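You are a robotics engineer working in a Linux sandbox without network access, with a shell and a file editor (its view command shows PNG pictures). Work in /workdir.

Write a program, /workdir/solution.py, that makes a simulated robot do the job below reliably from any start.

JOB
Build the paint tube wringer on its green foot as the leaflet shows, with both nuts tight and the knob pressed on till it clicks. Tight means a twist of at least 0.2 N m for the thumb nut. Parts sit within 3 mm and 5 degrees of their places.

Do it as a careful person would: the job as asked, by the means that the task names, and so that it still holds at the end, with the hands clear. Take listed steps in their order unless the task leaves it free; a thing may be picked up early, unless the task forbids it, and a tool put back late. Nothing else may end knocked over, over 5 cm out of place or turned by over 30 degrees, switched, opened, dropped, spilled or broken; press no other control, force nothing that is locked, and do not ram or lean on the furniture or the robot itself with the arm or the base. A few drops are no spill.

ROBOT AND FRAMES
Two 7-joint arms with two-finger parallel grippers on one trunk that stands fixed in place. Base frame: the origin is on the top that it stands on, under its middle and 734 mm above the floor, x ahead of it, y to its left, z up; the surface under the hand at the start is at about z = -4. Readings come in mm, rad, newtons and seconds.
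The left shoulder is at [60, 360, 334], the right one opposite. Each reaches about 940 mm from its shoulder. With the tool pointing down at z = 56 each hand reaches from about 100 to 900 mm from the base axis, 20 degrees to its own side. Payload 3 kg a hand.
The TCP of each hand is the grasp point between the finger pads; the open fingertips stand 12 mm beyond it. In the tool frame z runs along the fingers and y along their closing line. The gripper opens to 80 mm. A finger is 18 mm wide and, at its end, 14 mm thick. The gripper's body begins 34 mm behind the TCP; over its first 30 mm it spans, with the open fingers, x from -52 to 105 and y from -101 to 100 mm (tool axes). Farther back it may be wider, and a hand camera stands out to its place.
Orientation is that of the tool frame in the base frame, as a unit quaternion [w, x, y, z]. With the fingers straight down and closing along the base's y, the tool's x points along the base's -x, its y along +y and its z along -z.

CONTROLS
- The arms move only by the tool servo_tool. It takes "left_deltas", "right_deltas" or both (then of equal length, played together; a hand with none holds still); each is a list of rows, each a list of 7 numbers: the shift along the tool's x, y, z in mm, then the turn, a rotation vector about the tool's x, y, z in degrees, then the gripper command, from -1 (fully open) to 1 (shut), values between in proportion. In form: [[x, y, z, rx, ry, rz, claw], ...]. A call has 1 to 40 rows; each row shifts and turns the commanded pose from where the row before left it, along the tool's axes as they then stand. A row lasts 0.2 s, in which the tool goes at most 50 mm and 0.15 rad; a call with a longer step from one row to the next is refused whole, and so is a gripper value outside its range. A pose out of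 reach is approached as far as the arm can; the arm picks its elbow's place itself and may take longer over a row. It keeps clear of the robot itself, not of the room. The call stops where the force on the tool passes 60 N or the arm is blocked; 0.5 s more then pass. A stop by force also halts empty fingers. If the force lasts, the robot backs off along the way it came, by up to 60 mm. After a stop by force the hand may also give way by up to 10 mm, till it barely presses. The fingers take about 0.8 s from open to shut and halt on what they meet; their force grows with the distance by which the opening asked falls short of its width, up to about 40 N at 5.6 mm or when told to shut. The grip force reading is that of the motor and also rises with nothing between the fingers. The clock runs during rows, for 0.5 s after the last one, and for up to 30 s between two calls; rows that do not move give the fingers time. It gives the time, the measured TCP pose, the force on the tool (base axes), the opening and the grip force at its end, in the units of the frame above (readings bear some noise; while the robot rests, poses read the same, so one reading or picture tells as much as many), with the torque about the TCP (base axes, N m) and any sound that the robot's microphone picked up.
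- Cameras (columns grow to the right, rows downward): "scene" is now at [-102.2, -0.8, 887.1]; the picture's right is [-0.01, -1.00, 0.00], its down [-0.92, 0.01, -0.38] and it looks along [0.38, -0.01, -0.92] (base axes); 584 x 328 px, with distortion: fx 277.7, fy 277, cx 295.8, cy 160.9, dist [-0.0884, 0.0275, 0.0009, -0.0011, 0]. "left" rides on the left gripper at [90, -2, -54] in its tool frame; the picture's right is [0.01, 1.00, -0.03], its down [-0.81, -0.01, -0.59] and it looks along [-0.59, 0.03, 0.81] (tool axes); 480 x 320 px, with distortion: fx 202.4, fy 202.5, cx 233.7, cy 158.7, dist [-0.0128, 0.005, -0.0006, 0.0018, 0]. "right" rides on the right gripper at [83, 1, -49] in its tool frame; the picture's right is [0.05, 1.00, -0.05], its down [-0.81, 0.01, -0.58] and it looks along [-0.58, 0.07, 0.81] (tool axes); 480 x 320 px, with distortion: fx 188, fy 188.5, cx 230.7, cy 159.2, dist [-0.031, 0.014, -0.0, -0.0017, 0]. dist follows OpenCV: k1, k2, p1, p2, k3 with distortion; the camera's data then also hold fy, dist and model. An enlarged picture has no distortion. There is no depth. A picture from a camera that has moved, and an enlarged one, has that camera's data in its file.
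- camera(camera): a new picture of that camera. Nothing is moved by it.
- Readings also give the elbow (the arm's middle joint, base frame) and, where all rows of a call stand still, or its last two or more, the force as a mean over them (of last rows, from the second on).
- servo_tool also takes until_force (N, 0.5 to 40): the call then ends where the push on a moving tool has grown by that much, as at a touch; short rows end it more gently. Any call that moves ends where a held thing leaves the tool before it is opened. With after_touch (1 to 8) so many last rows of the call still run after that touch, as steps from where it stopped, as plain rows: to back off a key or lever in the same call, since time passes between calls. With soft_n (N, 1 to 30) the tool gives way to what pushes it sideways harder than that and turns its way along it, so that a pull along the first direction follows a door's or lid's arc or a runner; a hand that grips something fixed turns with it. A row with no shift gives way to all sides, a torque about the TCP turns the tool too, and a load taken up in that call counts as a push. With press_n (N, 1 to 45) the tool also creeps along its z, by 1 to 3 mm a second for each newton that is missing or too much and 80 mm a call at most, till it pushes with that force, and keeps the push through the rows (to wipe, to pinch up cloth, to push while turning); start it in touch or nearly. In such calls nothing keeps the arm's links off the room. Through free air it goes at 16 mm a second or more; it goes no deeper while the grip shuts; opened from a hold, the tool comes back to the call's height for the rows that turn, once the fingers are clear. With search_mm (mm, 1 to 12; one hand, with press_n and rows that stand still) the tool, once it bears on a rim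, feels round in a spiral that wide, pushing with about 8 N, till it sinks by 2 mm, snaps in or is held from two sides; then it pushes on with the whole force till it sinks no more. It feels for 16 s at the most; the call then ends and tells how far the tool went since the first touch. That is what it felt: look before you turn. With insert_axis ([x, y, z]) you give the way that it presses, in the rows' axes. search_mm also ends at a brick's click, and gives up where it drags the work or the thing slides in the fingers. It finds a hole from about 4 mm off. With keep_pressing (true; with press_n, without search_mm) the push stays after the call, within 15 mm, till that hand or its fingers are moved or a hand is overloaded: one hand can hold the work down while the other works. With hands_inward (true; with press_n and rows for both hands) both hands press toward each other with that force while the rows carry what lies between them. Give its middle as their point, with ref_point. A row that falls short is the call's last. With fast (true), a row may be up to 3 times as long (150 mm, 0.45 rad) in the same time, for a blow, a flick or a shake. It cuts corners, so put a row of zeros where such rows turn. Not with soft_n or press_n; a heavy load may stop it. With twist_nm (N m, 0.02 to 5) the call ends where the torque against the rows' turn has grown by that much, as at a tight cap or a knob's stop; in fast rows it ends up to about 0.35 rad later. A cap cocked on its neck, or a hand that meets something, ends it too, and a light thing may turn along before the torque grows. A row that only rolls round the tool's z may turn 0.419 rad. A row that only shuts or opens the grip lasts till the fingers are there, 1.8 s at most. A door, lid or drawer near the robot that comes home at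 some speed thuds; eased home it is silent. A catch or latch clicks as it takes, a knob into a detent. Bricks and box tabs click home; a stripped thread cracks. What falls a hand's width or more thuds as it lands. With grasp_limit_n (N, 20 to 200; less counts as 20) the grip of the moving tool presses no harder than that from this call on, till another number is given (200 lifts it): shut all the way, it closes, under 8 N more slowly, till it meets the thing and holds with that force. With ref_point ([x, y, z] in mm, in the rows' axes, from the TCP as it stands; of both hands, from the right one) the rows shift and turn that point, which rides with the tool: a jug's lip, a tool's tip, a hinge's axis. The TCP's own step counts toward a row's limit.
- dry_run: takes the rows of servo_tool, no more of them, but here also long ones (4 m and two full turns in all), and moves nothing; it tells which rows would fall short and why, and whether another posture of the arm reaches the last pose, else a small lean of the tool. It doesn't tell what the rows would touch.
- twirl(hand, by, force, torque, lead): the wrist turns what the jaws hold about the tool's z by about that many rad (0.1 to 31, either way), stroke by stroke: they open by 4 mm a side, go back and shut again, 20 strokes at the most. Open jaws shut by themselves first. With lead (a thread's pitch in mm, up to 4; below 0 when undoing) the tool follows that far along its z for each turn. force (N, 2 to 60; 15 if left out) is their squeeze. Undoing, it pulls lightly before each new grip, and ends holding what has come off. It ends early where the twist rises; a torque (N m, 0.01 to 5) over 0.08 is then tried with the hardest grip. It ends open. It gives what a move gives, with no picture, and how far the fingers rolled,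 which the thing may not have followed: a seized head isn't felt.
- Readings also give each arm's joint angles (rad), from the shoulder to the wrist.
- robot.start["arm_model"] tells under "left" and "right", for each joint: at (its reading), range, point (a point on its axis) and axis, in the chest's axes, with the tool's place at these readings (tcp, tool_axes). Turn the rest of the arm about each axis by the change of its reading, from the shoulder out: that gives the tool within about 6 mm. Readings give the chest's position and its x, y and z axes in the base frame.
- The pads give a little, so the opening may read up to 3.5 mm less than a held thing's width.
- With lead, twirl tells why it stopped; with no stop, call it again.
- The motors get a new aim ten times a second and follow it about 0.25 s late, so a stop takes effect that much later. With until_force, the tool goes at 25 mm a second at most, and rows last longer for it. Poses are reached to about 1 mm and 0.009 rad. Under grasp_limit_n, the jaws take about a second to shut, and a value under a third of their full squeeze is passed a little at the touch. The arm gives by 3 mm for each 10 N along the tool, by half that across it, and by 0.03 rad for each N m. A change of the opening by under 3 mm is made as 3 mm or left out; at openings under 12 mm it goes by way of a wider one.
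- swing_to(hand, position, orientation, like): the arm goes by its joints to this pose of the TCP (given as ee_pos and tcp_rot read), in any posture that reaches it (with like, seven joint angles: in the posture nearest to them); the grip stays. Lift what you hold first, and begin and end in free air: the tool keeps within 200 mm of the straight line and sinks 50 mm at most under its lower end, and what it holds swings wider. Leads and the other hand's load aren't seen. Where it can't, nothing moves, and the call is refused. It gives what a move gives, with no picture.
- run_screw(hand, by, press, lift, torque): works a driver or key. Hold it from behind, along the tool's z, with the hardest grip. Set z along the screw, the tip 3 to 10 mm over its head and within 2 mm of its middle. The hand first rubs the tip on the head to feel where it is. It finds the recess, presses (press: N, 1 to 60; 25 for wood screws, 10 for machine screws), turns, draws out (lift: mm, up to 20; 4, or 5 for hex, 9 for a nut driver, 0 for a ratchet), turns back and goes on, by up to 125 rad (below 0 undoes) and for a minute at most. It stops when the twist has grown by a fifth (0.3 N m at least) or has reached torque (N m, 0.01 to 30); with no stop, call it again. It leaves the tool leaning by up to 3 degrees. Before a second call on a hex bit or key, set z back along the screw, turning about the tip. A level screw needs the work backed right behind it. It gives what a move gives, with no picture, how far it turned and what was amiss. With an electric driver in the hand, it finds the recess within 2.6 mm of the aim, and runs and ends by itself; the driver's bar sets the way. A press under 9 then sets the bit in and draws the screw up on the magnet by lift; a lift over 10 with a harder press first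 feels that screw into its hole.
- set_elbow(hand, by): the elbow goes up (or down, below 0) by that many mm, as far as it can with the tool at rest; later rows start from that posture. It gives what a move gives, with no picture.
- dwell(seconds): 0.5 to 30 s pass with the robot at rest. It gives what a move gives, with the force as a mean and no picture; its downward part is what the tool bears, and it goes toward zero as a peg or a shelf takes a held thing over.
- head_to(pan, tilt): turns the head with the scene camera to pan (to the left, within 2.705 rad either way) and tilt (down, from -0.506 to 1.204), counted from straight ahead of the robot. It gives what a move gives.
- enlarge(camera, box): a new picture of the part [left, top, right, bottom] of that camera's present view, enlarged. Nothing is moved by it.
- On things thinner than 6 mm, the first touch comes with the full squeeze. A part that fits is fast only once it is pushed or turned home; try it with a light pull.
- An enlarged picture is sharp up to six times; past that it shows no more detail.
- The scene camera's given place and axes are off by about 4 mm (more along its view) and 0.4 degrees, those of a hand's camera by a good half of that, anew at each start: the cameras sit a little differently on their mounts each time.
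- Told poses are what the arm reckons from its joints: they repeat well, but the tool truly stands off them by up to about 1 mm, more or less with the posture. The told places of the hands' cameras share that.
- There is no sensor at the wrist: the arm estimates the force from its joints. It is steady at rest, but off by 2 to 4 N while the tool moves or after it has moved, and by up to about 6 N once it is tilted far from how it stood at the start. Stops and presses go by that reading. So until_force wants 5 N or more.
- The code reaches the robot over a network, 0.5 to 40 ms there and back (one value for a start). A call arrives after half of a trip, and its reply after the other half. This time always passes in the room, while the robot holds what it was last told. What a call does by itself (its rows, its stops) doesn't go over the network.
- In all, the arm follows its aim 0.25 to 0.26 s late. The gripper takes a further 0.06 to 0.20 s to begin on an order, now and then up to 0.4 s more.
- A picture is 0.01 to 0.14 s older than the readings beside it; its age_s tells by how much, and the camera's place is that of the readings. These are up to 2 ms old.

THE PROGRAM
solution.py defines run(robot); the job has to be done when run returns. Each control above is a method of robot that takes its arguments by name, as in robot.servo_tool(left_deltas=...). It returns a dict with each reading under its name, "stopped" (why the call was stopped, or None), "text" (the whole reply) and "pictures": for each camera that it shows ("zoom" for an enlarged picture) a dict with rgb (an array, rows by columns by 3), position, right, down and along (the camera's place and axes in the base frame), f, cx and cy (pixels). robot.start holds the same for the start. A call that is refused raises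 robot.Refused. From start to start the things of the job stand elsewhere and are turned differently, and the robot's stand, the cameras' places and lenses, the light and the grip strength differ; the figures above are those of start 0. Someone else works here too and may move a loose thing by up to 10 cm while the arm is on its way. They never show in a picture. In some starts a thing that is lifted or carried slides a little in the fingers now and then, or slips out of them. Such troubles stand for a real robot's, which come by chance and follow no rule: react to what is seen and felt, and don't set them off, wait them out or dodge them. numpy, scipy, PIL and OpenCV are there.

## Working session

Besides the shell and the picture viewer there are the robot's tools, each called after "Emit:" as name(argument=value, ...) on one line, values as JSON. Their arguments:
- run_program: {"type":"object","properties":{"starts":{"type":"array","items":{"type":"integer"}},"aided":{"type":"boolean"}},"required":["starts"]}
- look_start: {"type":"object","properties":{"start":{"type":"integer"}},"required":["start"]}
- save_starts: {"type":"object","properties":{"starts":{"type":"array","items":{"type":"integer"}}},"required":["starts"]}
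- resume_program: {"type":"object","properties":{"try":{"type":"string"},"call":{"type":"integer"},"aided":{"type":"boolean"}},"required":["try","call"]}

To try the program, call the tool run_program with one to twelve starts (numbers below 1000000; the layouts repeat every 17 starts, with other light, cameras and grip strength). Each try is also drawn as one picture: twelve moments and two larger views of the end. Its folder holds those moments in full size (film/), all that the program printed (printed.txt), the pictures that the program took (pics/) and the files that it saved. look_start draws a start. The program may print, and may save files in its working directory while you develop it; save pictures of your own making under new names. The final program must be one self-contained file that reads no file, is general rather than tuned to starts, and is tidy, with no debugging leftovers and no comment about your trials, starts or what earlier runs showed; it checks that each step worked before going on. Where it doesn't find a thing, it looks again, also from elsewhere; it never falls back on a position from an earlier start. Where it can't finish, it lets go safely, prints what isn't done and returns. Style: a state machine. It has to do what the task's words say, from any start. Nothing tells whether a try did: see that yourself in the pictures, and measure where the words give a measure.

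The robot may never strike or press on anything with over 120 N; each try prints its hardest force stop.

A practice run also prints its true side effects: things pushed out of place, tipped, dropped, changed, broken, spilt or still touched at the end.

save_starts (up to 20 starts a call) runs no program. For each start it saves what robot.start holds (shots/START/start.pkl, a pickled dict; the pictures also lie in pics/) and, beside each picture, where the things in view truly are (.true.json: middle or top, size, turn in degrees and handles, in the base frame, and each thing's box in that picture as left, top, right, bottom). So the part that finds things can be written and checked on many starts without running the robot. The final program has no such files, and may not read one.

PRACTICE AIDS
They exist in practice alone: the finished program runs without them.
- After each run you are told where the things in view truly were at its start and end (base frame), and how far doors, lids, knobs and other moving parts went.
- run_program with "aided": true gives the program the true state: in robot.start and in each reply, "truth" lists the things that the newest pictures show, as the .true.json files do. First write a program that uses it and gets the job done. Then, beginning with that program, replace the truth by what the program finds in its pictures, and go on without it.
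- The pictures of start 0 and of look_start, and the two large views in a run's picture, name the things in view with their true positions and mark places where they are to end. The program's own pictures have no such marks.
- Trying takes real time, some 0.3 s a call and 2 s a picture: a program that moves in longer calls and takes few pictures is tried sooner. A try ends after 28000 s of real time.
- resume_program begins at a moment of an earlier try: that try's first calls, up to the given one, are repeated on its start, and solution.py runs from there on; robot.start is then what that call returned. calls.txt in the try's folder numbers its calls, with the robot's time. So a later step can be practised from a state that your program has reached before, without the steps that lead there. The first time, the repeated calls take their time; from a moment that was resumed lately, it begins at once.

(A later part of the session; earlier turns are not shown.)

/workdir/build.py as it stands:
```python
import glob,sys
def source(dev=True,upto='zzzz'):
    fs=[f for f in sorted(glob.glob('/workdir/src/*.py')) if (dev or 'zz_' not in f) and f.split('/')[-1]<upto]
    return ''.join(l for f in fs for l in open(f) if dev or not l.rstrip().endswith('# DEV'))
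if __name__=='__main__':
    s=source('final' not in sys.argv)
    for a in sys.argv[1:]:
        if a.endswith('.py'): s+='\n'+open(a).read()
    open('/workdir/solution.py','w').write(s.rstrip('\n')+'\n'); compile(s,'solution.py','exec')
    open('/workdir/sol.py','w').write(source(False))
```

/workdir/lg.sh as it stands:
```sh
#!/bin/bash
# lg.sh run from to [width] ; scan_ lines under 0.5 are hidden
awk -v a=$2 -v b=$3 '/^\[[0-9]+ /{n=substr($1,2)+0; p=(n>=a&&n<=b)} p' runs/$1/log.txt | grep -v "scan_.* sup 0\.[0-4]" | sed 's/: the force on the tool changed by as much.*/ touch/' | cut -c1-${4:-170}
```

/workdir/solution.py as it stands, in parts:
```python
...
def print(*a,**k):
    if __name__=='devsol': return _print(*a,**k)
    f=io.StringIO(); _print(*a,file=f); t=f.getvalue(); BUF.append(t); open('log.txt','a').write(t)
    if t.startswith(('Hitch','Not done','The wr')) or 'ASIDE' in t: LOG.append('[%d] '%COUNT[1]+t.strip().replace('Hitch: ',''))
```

Emit:
run_program(starts=[512,522,523,524,525,526,527,528,529,530,531,532])

```text
start 512: the program ran to its end; ended at 1149 s after 533 calls; force stops 0; side effects: none; picture: runs/060_start512/film.png
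truly, at the start (base frame, mm): brass saddle middle [269.0, -284.0, 4.0], turned 151.0 degrees; brass saddle middle [180.0, -293.0, 4.0], turned -136.0 degrees; spacer block middle [389.0, -296.0, 4.0], turned 30.0 degrees; spacer block middle [380.0, -529.0, 4.0], turned 86.0 degrees; drive roller middle [318.0, -148.0, 11.0], turned 25.0 degrees; top roller middle [365.0, -113.0, 11.0], turned 25.0 degrees; bridge plate middle [320.0, -706.0, 11.0], turned -71.0 degrees; thumb nut middle [304.0, -353.0, -3.0], turned 107.0 degrees; thumb nut middle [448.0, -695.0, -3.0], turned 22.0 degrees; winding knob middle [321.0, -815.0, 17.0], turned 123.0 degrees; leaflet middle [592.0, -469.0, 118.0], turned -93.0 degrees; head rail middle [420.0, 43.0, -4.0], turned -29.0 degrees; roller board middle [340.0, -126.0, -4.0], turned -65.0 degrees; steel cup middle [277.0, 77.0, 4.0], turned -79.0 degrees
truly, at the end (base frame, mm): brass saddle middle [306.0, -502.0, 15.0], turned 87.0 degrees; brass saddle middle [311.0, -406.0, 15.0], turned -93.0 degrees; spacer block middle [306.0, -503.0, 44.0], turned -93.0 degrees; spacer block middle [311.0, -405.0, 44.0], turned 87.0 degrees; top block middle [306.0, -503.0, 67.0], turned 87.0 degrees; top block middle [311.0, -406.0, 67.0], turned -93.0 degrees; drive roller middle [308.0, -465.0, 29.0], turned 177.0 degrees; top roller middle [309.0, -453.0, 57.0], turned 177.0 degrees; bridge plate middle [309.0, -454.0, 80.0], turned 87.0 degrees; thumb nut middle [297.0, -405.0, 91.0], turned -122.0 degrees; thumb nut middle [320.0, -503.0, 91.0], turned 134.0 degrees; winding knob middle [304.0, -530.0, 29.0], turned -3.0 degrees; easel base middle [379.0, 524.0, 7.0], turned -93.0 degrees
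1729s 533 calls; [70] [70 234s] approach ASIDE top block [ 197. -455.    1.] right cost 6.6 lean 30 | [162] the arm did not go the planned way. | [283] the top block needs another grasp. | [480] the left thumb nut is not fast in its place. | [533] The wringer is built.

start 522: the program ran to its end; ended at 858 s after 454 calls; force stops 0; side effects: none; picture: runs/060_start522/film.png
truly, at the start (base frame, mm): brass saddle middle [212.0, -73.0, 10.0], turned 101.0 degrees; brass saddle middle [97.0, -122.0, 10.0], turned -167.0 degrees; spacer block middle [63.0, 151.0, 10.0], turned -39.0 degrees; spacer block middle [228.0, -350.0, 10.0], turned -48.0 degrees; top block middle [415.0, 120.0, 5.0], turned -117.0 degrees; top block middle [156.0, -163.0, 5.0], turned 23.0 degrees; drive roller middle [449.0, -269.0, 17.0], turned 23.0 degrees; top roller middle [398.0, -304.0, 17.0], turned -157.0 degrees; bridge plate middle [288.0, 165.0, 17.0], turned 97.0 degrees; thumb nut middle [347.0, -325.0, 2.0], turned -36.0 degrees; thumb nut middle [471.0, -38.0, 2.0], turned -133.0 degrees; winding knob middle [302.0, 256.0, 23.0], turned 4.0 degrees; leaflet middle [611.0, 11.0, 122.0], turned -85.0 degrees; roller board middle [426.0, -291.0, 1.0], turned 113.0 degrees; bridge board middle [307.0, 185.0, 4.0], turned 94.0 degrees
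truly, at the end (base frame, mm): brass saddle middle [352.0, -91.0, 21.0], turned 96.0 degrees; brass saddle middle [341.0, 6.0, 21.0], turned 96.0 degrees; spacer block middle [352.0, -92.0, 50.0], turned 96.0 degrees; top block middle [352.0, -92.0, 74.0], turned -85.0 degrees; drive roller middle [348.0, -53.0, 35.0], turned -174.0 degrees; top roller middle [346.0, -42.0, 64.0], turned -174.0 degrees; bridge plate middle [346.0, -43.0, 87.0], turned 96.0 degrees; thumb nut middle [327.0, 5.0, 98.0], turned 145.0 degrees; thumb nut middle [366.0, -90.0, 98.0], turned 21.0 degrees; winding knob middle [354.0, -119.0, 35.0], turned 6.0 degrees; ledge middle [290.0, 686.0, 11.0], turned -68.0 degrees
1157s 454 calls; [324] the thumb nut needs another grasp. | [378] the thumb nut is not where it was. | [454] The wringer is built.

start 523: the program ran to its end; ended at 1047 s after 530 calls; force stops 0; side effects: none; picture: runs/060_start523/film.png
truly, at the start (base frame, mm): brass saddle middle [160.0, 145.0, 8.0], turned 17.0 degrees; brass saddle middle [427.0, 22.0, 8.0], turned -58.0 degrees; spacer block middle [233.0, 282.0, 8.0], turned 38.0 degrees; spacer block middle [136.0, -202.0, 8.0], turned -113.0 degrees; top block middle [281.0, 229.0, 2.0], turned -88.0 degrees; top block middle [206.0, 108.0, 2.0], turned 16.0 degrees; drive roller middle [351.0, 392.0, 15.0], turned 158.0 degrees; top roller middle [415.0, 380.0, 15.0], turned 158.0 degrees; bridge plate middle [388.0, -160.0, 13.0], turned -118.0 degrees; thumb nut middle [164.0, 27.0, -1.0], turned 99.0 degrees; thumb nut middle [548.0, -244.0, -1.0], turned 100.0 degrees; winding knob middle [317.0, -238.0, 21.0], turned 152.0 degrees; leaflet middle [601.0, 141.0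, 130.0], turned -88.0 degrees; roller board middle [385.0, 392.0, -3.0], turned -112.0 degrees; head rail middle [364.0, 691.0, -2.0], turned 2.0 degrees; bridge board middle [347.0, -176.0, 0.0], turned -118.0 degrees
truly, at the end (base frame, mm): brass saddle middle [315.0, 185.0, 21.0], turned -88.0 degrees; brass saddle middle [320.0, 73.0, 21.0], turned -88.0 degrees; spacer block middle [315.0, 185.0, 53.0], turned 92.0 degrees; spacer block middle [320.0, 74.0, 53.0], turned 92.0 degrees; top block middle [315.0, 184.0, 80.0], turned 92.0 degrees; top block middle [319.0, 74.0, 80.0], turned 92.0 degrees; drive roller middle [318.0, 117.0, 36.0], turned -178.0 degrees; top roller middle [318.0, 129.0, 68.0], turned 2.0 degrees; bridge plate middle [318.0, 129.0, 95.0], turned -88.0 degrees; thumb nut middle [299.0, 184.0, 106.0], turned 87.0 degrees; thumb nut middle [335.0, 74.0, 106.0], turned 167.0 degrees; winding knob middle [321.0, 43.0, 36.0], turned 2.0 degrees
1433s 530 calls; [280] the top block slipped out of the fingers. | [296] the top block needs another grasp. | [367] the thumb nut slipped out of the fingers. | [466] the arm did not go the planned way. | [483] the knob has to be taken anew. | [530] The wringer is built.

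start 524: the program ran to its end; ended at 973 s after 475 calls; force stops 0; side effects: none; picture: runs/060_start524/film.png
truly, at the start (base frame, mm): brass saddle middle [129.0, 168.0, 9.0], turned -120.0 degrees; brass saddle middle [216.0, 4.0, 9.0], turned -92.0 degrees; spacer block middle [197.0, 429.0, 9.0], turned 141.0 degrees; spacer block middle [280.0, -263.0, 9.0], turned -132.0 degrees; top block middle [382.0, 220.0, 4.0], turned 37.0 degrees; top block middle [270.0, 45.0, 4.0], turned -87.0 degrees; drive roller middle [328.0, -105.0, 15.0], turned 166.0 degrees; top roller middle [387.0, -107.0, 15.0], turned -14.0 degrees; bridge plate middle [330.0, 469.0, 16.0], turned 78.0 degrees; thumb nut middle [126.0, -152.0, 1.0], turned 44.0 degrees; thumb nut middle [132.0, -90.0, 1.0], turned 157.0 degrees; winding knob middle [306.0, 366.0, 23.0], turned -178.0 degrees; leaflet middle [525.0, 208.0, 126.0], turned -90.0 degrees; roller board middle [359.0, -100.0, -1.0], turned -104.0 degrees
truly, at the end (base frame, mm): brass saddle middle [269.0, 112.0, 22.0], turned -89.0 degrees; spacer block middle [270.0, 112.0, 54.0], turned -89.0 degrees; top block middle [269.0, 112.0, 80.0], turned -89.0 degrees; drive roller middle [269.0, 156.0, 37.0], turned -179.0 degrees; top roller middle [269.0, 168.0, 69.0], turned -179.0 degrees; bridge plate middle [268.0, 167.0, 95.0], turned -89.0 degrees; thumb nut middle [252.0, 222.0, 107.0], turned 144.0 degrees; thumb nut middle [285.0, 113.0, 107.0], turned -58.0 degrees; winding knob middle [270.0, 82.0, 37.0], turned 1.0 degrees
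1412s 475 calls; [103] the brass saddle slipped out of the fingers. | [475] The wringer is built.

start 525: the program ran to its end; ended at 892 s after 426 calls; force stops 0; side effects: none; picture: runs/060_start525/film.png
truly, at the start (base frame, mm): brass saddle middle [372.0, -318.0, 12.0], turned 88.0 degrees; brass saddle middle [134.0, 179.0, 12.0], turned -26.0 degrees; spacer block middle [406.0, 198.0, 12.0], turned -127.0 degrees; spacer block middle [238.0, -260.0, 12.0], turned -159.0 degrees; top block middle [421.0, 109.0, 7.0], turned 61.0 degrees; top block middle [285.0, 272.0, 7.0], turned 108.0 degrees; drive roller middle [349.0, 326.0, 19.0], turned 3.0 degrees; top roller middle [413.0, 342.0, 19.0], turned 3.0 degrees; bridge plate middle [480.0, -97.0, 20.0], turned -109.0 degrees; thumb nut middle [375.0, -17.0, 4.0], turned -42.0 degrees; thumb nut middle [463.0, 50.0, 4.0], turned -64.0 degrees; winding knob middle [482.0, -221.0, 26.0], turned -162.0 degrees; leaflet middle [605.0, 130.0, 125.0], turned -83.0 degrees; bridge board middle [459.0, -154.0, 6.0], turned -72.0 degrees; roller board middle [381.0, 340.0, 2.0], turned -87.0 degrees
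truly, at the end (base frame, mm): spacer block middle [343.0, 34.0, 56.0], turned -84.0 degrees; top block middle [332.0, 142.0, 82.0], turned 96.0 degrees; drive roller middle [339.0, 76.0, 40.0], turned -174.0 degrees; top roller middle [338.0, 88.0, 71.0], turned 6.0 degrees; bridge plate middle [337.0, 88.0, 96.0], turned -85.0 degrees; thumb nut middle [316.0, 140.0, 108.0], turned 50.0 degrees; thumb nut middle [358.0, 36.0, 108.0], turned -111.0 degrees; winding knob middle [346.0, 5.0, 40.0], turned 6.0 degrees
1253s 426 calls; [426] The wringer is built.

start 526: the program ran to its end; ended at 1068 s after 516 calls; force stops 0; side effects: none; picture: runs/060_start526/film.png
truly, at the start (base frame, mm): brass saddle middle [164.0, -117.0, 15.0], turned -120.0 degrees; brass saddle middle [211.0, 73.0, 15.0], turned -32.0 degrees; spacer block middle [324.0, 316.0, 15.0], turned 64.0 degrees; spacer block middle [246.0, -4.0, 15.0], turned 75.0 degrees; top block middle [322.0, 263.0, 10.0], turned -88.0 degrees; top block middle [170.0, 15.0, 10.0], turned 174.0 degrees; drive roller middle [420.0, 241.0, 21.0], turned -7.0 degrees; top roller middle [486.0, 244.0, 21.0], turned -7.0 degrees; bridge plate middle [380.0, -269.0, 22.0], turned -111.0 degrees; thumb nut middle [390.0, -108.0, 7.0], turned 30.0 degrees; thumb nut middle [481.0, 112.0, 7.0], turned 28.0 degrees; winding knob middle [393.0, -375.0, 29.0], turned 28.0 degrees; leaflet middle [622.0, -25.0, 125.0], turned -96.0 degrees; roller board middle [454.0, 248.0, 5.0], turned -97.0 degrees
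truly, at the end (base frame, mm): brass saddle middle [334.0, -46.0, 28.0], turned -97.0 degrees; spacer block middle [334.0, -46.0, 60.0], turned 83.0 degrees; top block middle [334.0, -46.0, 87.0], turned -97.0 degrees; drive roller middle [338.0, -5.0, 44.0], turned 173.0 degrees; top roller middle [341.0, 9.0, 76.0], turned -7.0 degrees; bridge plate middle [340.0, 8.0, 102.0], turned -97.0 degrees; thumb nut middle [330.0, 65.0, 113.0], turned -164.0 degrees; thumb nut middle [350.0, -48.0, 113.0], turned -54.0 degrees; winding knob middle [330.0, -78.0, 44.0], turned 173.0 degrees; steel cup middle [357.0, 605.0, 15.0], turned -103.0 degrees; steel cup middle [343.0, 488.0, 15.0], turned -91.0 degrees
1495s 516 calls; [257] the top block slipped out of the fingers. | [331] the left top block caught on its way down. | [516] The wringer is built.

start 527: the program ran to its end; ended at 909 s after 507 calls; force stops 0; side effects: none; picture: runs/060_start527/film.png
truly, at the start (base frame, mm): brass saddle middle [399.0, -136.0, 11.0], turned -42.0 degrees; brass saddle middle [80.0, 152.0, 11.0], turned 47.0 degrees; spacer block middle [303.0, 283.0, 11.0], turned 25.0 degrees; spacer block middle [251.0, -183.0, 11.0], turned -107.0 degrees; top block middle [287.0, 101.0, 6.0], turned 166.0 degrees; top block middle [422.0, -2.0, 6.0], turned 58.0 degrees; drive roller middle [386.0, 268.0, 17.0], turned 153.0 degrees; top roller middle [449.0, 251.0, 17.0], turned -27.0 degrees; bridge plate middle [432.0, -255.0, 18.0], turned -89.0 degrees; thumb nut middle [127.0, -212.0, 3.0], turned -162.0 degrees; thumb nut middle [270.0, -281.0, 3.0], turned -48.0 degrees; winding knob middle [401.0, -366.0, 24.0], turned 29.0 degrees; leaflet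 middle [616.0, 30.0, 129.0], turned -91.0 degrees; bridge board middle [402.0, -292.0, 5.0], turned -89.0 degrees; roller board middle [419.0, 266.0, 2.0], turned -117.0 degrees
truly, at the end (base frame, mm): drive roller middle [343.0, 1.0, 36.0], turned 174.0 degrees; top roller middle [344.0, 11.0, 64.0], turned 175.0 degrees; bridge plate middle [343.0, 11.0, 87.0], turned 85.0 degrees; thumb nut middle [353.0, -39.0, 98.0], turned -54.0 degrees; thumb nut middle [333.0, 61.0, 98.0], turned -46.0 degrees; winding knob middle [336.0, -65.0, 36.0], turned -6.0 degrees; steel cup middle [315.0, 528.0, 11.0], turned -86.0 degrees; steel cup middle [351.0, 643.0, 11.0], turned -60.0 degrees
1221s 507 calls; [210] the right spacer block is not fast in its place. | [324] the top block slipped out of the fingers. | [507] The wringer is built.

start 528: the program ran to its end; ended at 901 s after 483 calls; force stops 0; side effects: none; picture: runs/060_start528/film.png
truly, at the start (base frame, mm): brass saddle middle [236.0, 290.0, 14.0], turned 144.0 degrees; brass saddle middle [405.0, -61.0, 14.0], turned 96.0 degrees; spacer block middle [389.0, 49.0, 14.0], turned 150.0 degrees; spacer block middle [221.0, -177.0, 14.0], turned -134.0 degrees; top block middle [219.0, 72.0, 9.0], turned -74.0 degrees; top block middle [138.0, -149.0, 9.0], turned -63.0 degrees; drive roller middle [360.0, 169.0, 20.0], turned -155.0 degrees; top roller middle [407.0, 205.0, 20.0], turned 25.0 degrees; bridge plate middle [474.0, -306.0, 22.0], turned -137.0 degrees; thumb nut middle [215.0, -293.0, 6.0], turned 154.0 degrees; winding knob middle [428.0, -416.0, 28.0], turned -166.0 degrees; leaflet middle [595.0, -51.0, 125.0], turned -84.0 degrees; roller board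 middle [381.0, 193.0, 3.0], turned -65.0 degrees; bridge board middle [422.0, -352.0, 8.0], turned -85.0 degrees
truly, at the end (base frame, mm): brass saddle middle [319.0, -135.0, 27.0], turned 96.0 degrees; spacer block middle [307.0, -26.0, 59.0], turned 96.0 degrees; spacer block middle [319.0, -135.0, 59.0], turned -84.0 degrees; top block middle [319.0, -135.0, 85.0], turned -84.0 degrees; drive roller middle [314.0, -92.0, 43.0], turned -174.0 degrees; top roller middle [314.0, -80.0, 74.0], turned -174.0 degrees; bridge plate middle [313.0, -80.0, 100.0], turned -84.0 degrees; thumb nut middle [335.0, -133.0, 112.0], turned 41.0 degrees; thumb nut middle [291.0, -27.0, 112.0], turned -178.0 degrees; winding knob middle [323.0, -165.0, 43.0], turned 6.0 degrees; clamp bar middle [354.0, 673.0, 12.0], turned -53.0 degrees; ledge middle [237.0, 661.0, 14.0], turned -84.0 degrees
1273s 483 calls; [256] the top block needs another grasp. | [483] The wringer is built.

start 529: the program ran to its end; ended at 1156 s after 511 calls; force stops 0; side effects: none; picture: runs/060_start529/film.png
truly, at the start (base frame, mm): brass saddle middle [269.0, -284.0, 4.0], turned 151.0 degrees; brass saddle middle [180.0, -293.0, 4.0], turned -136.0 degrees; spacer block middle [389.0, -296.0, 4.0], turned 30.0 degrees; spacer block middle [380.0, -529.0, 4.0], turned 86.0 degrees; drive roller middle [318.0, -148.0, 11.0], turned 25.0 degrees; top roller middle [365.0, -113.0, 11.0], turned 25.0 degrees; bridge plate middle [320.0, -706.0, 11.0], turned -71.0 degrees; thumb nut middle [304.0, -353.0, -3.0], turned 107.0 degrees; thumb nut middle [448.0, -695.0, -3.0], turned 22.0 degrees; winding knob middle [321.0, -815.0, 17.0], turned 123.0 degrees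; head rail middle [420.0, 43.0, -4.0], turned -29.0 degrees; leaflet middle [592.0, -469.0, 118.0], turned -93.0 degrees; roller board middle [340.0, -126.0, -4.0], turned -65.0 degrees; steel cup middle [277.0, 77.0, 4.0], turned -79.0 degrees
truly, at the end (base frame, mm): brass saddle middle [306.0, -502.0, 15.0], turned 87.0 degrees; brass saddle middle [311.0, -405.0, 15.0], turned -93.0 degrees; spacer block middle [306.0, -503.0, 44.0], turned -93.0 degrees; spacer block middle [311.0, -405.0, 44.0], turned 87.0 degrees; top block middle [311.0, -406.0, 67.0], turned -93.0 degrees; top block middle [306.0, -503.0, 67.0], turned -93.0 degrees; drive roller middle [308.0, -464.0, 29.0], turned 177.0 degrees; top roller middle [309.0, -454.0, 57.0], turned 177.0 degrees; bridge plate middle [308.0, -454.0, 80.0], turned 87.0 degrees; thumb nut middle [297.0, -405.0, 91.0], turned -163.0 degrees; thumb nut middle [320.0, -503.0, 91.0], turned -88.0 degrees; winding knob middle [305.0, -529.0, 29.0], turned -3.0 degrees; easel base middle [379.0, 524.0, 7.0], turned -93.0 degrees
1857s 511 calls; [71] [71 223s] approach ASIDE top block [ 196. -456.   -1.] right cost 6.0 lean 30 | [122] [122 575s] approach ASIDE brass saddle [ 180. -292.    3.] left cost 6.5 lean 15 | [132] the fingers did not come round the brass saddle. | [143] the brass saddle needs another grasp. | [144] [144 820s] approach ASIDE brass saddle [ 180. -293.    3.] right cost 10.8 lean 14 | [152] the fingers did not come round the brass saddle. | [511] The wringer is built.

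start 530: the program ran to its end; ended at 1147 s after 554 calls; force stops 0; side effects: none; picture: runs/060_start530/film.png
truly, at the start (base frame, mm): brass saddle middle [276.0, -212.0, 10.0], turned 147.0 degrees; brass saddle middle [147.0, -75.0, 10.0], turned -119.0 degrees; spacer block middle [429.0, -281.0, 10.0], turned -110.0 degrees; top block middle [520.0, -482.0, 4.0], turned 13.0 degrees; top block middle [184.0, -32.0, 4.0], turned 106.0 degrees; drive roller middle [397.0, -143.0, 17.0], turned 37.0 degrees; top roller middle [455.0, -146.0, 17.0], turned 165.0 degrees; bridge plate middle [432.0, -499.0, 15.0], turned 98.0 degrees; thumb nut middle [533.0, -705.0, 1.0], turned 159.0 degrees; thumb nut middle [338.0, -460.0, 9.0], turned 98.0 degrees; winding knob middle [342.0, -594.0, 23.0], turned 160.0 degrees; bridge board middle [370.0, -522.0, 2.0], turned -110.0 degrees; leaflet middle [628.0, -259.0, 118.0], turned -85.0 degrees; roller board middle [428.0, -139.0, 0.0], turned -105.0 degrees
truly, at the end (base frame, mm): brass saddle middle [349.0, -377.0, 22.0], turned 94.0 degrees; brass saddle middle [341.0, -269.0, 22.0], turned -86.0 degrees; spacer block middle [341.0, -268.0, 54.0], turned -86.0 degrees; spacer block middle [349.0, -378.0, 54.0], turned 94.0 degrees; top block middle [349.0, -378.0, 81.0], turned 94.0 degrees; top block middle [340.0, -268.0, 81.0], turned 94.0 degrees; drive roller middle [346.0, -335.0, 38.0], turned -176.0 degrees; top roller middle [345.0, -324.0, 70.0], turned -176.0 degrees; bridge plate middle [345.0, -324.0, 95.0], turned -86.0 degrees; thumb nut middle [325.0, -270.0, 107.0], turned -8.0 degrees; winding knob middle [351.0, -408.0, 38.0], turned 4.0 degrees; easel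 base middle [292.0, 656.0, 11.0], turned -86.0 degrees
1723s 554 calls; [94] the brass saddle needs another grasp. | [142] the brass saddle slipped out of the fingers. | [158] [158 541s] approach ASIDE brass saddle [ 111. -145.    9.] left cost 34.7 lean 0 | [193] the brass saddle needs another grasp. | [554] The wringer is built.

start 531: the program ran to its end; ended at 848 s after 419 calls; force stops 0; side effects: none; picture: runs/060_start531/film.png
truly, at the start (base frame, mm): brass saddle middle [257.0, 127.0, 8.0], turned -128.0 degrees; brass saddle middle [194.0, -19.0, 8.0], turned 144.0 degrees; spacer block middle [493.0, 444.0, 8.0], turned -73.0 degrees; spacer block middle [470.0, 124.0, 8.0], turned 144.0 degrees; top block middle [526.0, 341.0, 3.0], turned 139.0 degrees; top block middle [363.0, 6.0, 3.0], turned 78.0 degrees; drive roller middle [380.0, 272.0, 15.0], turned -10.0 degrees; top roller middle [447.0, 272.0, 15.0], turned 170.0 degrees; bridge plate middle [413.0, -130.0, 14.0], turned -87.0 degrees; thumb nut middle [108.0, -210.0, 0.0], turned 143.0 degrees; thumb nut middle [302.0, -318.0, 0.0], turned 13.0 degrees; winding knob middle [405.0, -234.0, 21.0], turned -179.0 degrees; leaflet middle [637.0, 73.0, 120.0], turned -97.0 degrees; roller board middle [415.0, 277.0, -2.0], turned -100.0 degrees; bridge board middle [406.0, -153.0, 1.0], turned -91.0 degrees
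truly, at the end (base frame, mm): brass saddle middle [353.0, 146.0, 20.0], turned -96.0 degrees; brass saddle middle [341.0, 40.0, 20.0], turned -97.0 degrees; spacer block middle [353.0, 147.0, 51.0], turned -97.0 degrees; spacer block middle [340.0, 41.0, 51.0], turned 82.0 degrees; top block middle [340.0, 40.0, 77.0], turned 83.0 degrees; top block middle [353.0, 147.0, 77.0], turned 83.0 degrees; drive roller middle [345.0, 82.0, 35.0], turned -7.0 degrees; top roller middle [346.0, 93.0, 66.0], turned -7.0 degrees; bridge plate middle [346.0, 93.0, 91.0], turned -97.0 degrees; thumb nut middle [337.0, 148.0, 103.0], turned -154.0 degrees; thumb nut middle [356.0, 39.0, 103.0], turned -70.0 degrees; winding knob middle [337.0, 11.0, 35.0], turned -7.0 degrees; steel cup middle [321.0, 664.0, 7.0], turned -111.0 degrees
1183s 419 calls; [419] The wringer is built.

start 532: the program ran to its end; ended at 992 s after 478 calls; force stops 0; side effects: none; picture: runs/060_start532/film.png
truly, at the start (base frame, mm): brass saddle middle [104.0, 215.0, 14.0], turned 115.0 degrees; brass saddle middle [193.0, 181.0, 14.0], turned -10.0 degrees; spacer block middle [167.0, -87.0, 14.0], turned 11.0 degrees; spacer block middle [300.0, 188.0, 14.0], turned -35.0 degrees; top block middle [413.0, -31.0, 9.0], turned -49.0 degrees; top block middle [498.0, -273.0, 9.0], turned -118.0 degrees; drive roller middle [301.0, 305.0, 21.0], turned -1.0 degrees; top roller middle [364.0, 332.0, 21.0], turned 3.0 degrees; bridge plate middle [347.0, -212.0, 21.0], turned 76.0 degrees; thumb nut middle [212.0, 50.0, 6.0], turned -1.0 degrees; thumb nut middle [99.0, -227.0, 6.0], turned 113.0 degrees; winding knob middle [324.0, -315.0, 27.0], turned 141.0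 degrees; leaflet middle [574.0, 83.0, 136.0], turned -87.0 degrees; steel cup middle [269.0, 584.0, 13.0], turned -129.0 degrees; head rail middle [449.0, 599.0, 5.0], turned -28.0 degrees; steel cup middle [244.0, 678.0, 13.0], turned -131.0 degrees
truly, at the end (base frame, mm): spacer block middle [325.0, 101.0, 55.0], turned -90.0 degrees; drive roller middle [325.0, 40.0, 40.0], turned -180.0 degrees; top roller middle [325.0, 50.0, 69.0], turned 180.0 degrees; bridge plate middle [325.0, 51.0, 93.0], turned 90.0 degrees; thumb nut middle [339.0, 1.0, 103.0], turned -153.0 degrees; thumb nut middle [310.0, 101.0, 103.0], turned 56.0 degrees; winding knob middle [325.0, -27.0, 40.0], turned 180.0 degrees; steel cup middle [269.0, 584.0, 13.0], turned -129.0 degrees; steel cup middle [244.0, 678.0, 13.0], turned -131.0 degrees
1406s 478 calls; [65] the brass saddle slipped out of the fingers. x2 | [478] The wringer is built.
```

```bash
cd /workdir; cp -r src src_060; ./lg.sh 060_start512 440 500 190 | grep -v -E "^\s+[0-9]+ (foot|held)" | head -50; for r in runs/060_start*; do echo $r $(grep -h "STOP twirl" $r/log.txt | sed 's/.*STOP twirl//' | cut -c1-70 | sort | uniq -c | tr '\n' ';' | tr -s ' '); done
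```

```text
[443 1411s] check
   132 check thumb nut d [-0.1 -0.4  5.3] [-0.3 -0.1  1.3] sup 0.91/71 
   134 check thumb nut d [-0.2 -0.7  5.5] [ 0.4 -0.4  0.9] sup 0.85/72 
   136 check thumb nut d [0.1 0.9 5.1] [0.1 0.4 0.8] sup 0.86/72 
   138 check thumb nut d [-0.3  0.8  5.2] [0.3 0.1 0.9] sup 0.87/72 
   140 check thumb nut d [-0.2  0.3  4.3] [0.6 0.2 1. ] sup 0.91/72 
[480 1446s] reject
Hitch: the left thumb nut is not fast in its place.
[480 1446s] recover
[481 1447s] tighten
   twirl ['fingers rolled: 17.453'] 38.4
   at [-0.78  0.09 -1.36] [   0.18    0.02 -101.82]
   twirl ['fingers rolled: 15.708'] 38.4
   at [-1.28  0.29 -2.76] [-0.11  0.12 -1.37]
   STOP twirl the twist at the wrist rose to the torque asked for
   twirl ['fingers rolled: 3.7'] 36.1
   at [-0.58  0.19  1.64] [ -0.17   0.   170.24]
[498 1656s] check
   143 check thumb nut d [-0.3 -0.  -0.2] [ 0.1 -0.5 -0.1] sup 0.58/55 
runs/060_start512 1 the arm has no room for the strokes; 2 the twist at the wrist rose to the torque asked for;
runs/060_start522 2 the twist at the wrist rose to the torque asked for;
runs/060_start523 2 the twist at the wrist rose to the torque asked for;
runs/060_start524 2 the twist at the wrist rose to the torque asked for;
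runs/060_start525 2 the twist at the wrist rose to the torque asked for;
runs/060_start526 2 the twist at the wrist rose to the torque asked for;
runs/060_start527 2 the twist at the wrist rose to the torque asked for;
runs/060_start528 2 the twist at the wrist rose to the torque asked for;
runs/060_start529 2 the twist at the wrist rose to the torque asked for;
runs/060_start530 2 the twist at the wrist rose to the torque asked for;
runs/060_start531 2 the twist at the wrist rose to the torque asked for;
runs/060_start532 2 the twist at the wrist rose to the torque asked for;
```

```bash
cd /workdir; python3 build.py final; cp solution.py final_060.py; python3 - < lint.py | cut -c1-200; python3 -c "
import random; random.seed(61)
s=[17*random.randrange(1000,58000)+k for k in list(range(17))+[2,3,13,14,12,9,4]]
random.shuffle(s); print(s[:12],[x%17 for x in s[:12]]); print(s[12:],[x%17 for x in s[12:]])"
```

```text
attrs stored only {'weight'}
undefined set()
long [] lines 2426
['                print(f"Hitch: {hitch}.")', '        print("The wringer is built.")', '        print("Not done:", ", ".join(seat.name for seat in self.room.open_seats()) or "parking the arms")']
[389840, 258505, 219437, 577261, 203714, 912721, 343797, 784418, 789268, 468773, 374585, 24050] [13, 3, 1, 9, 3, 8, 6, 4, 9, 15, 7, 12]
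[558648, 89553, 530977, 415220, 384423, 919143, 417363, 567902, 47882, 374192, 720899, 637213] [11, 14, 16, 12, 2, 4, 13, 0, 10, 5, 14, 2]
```

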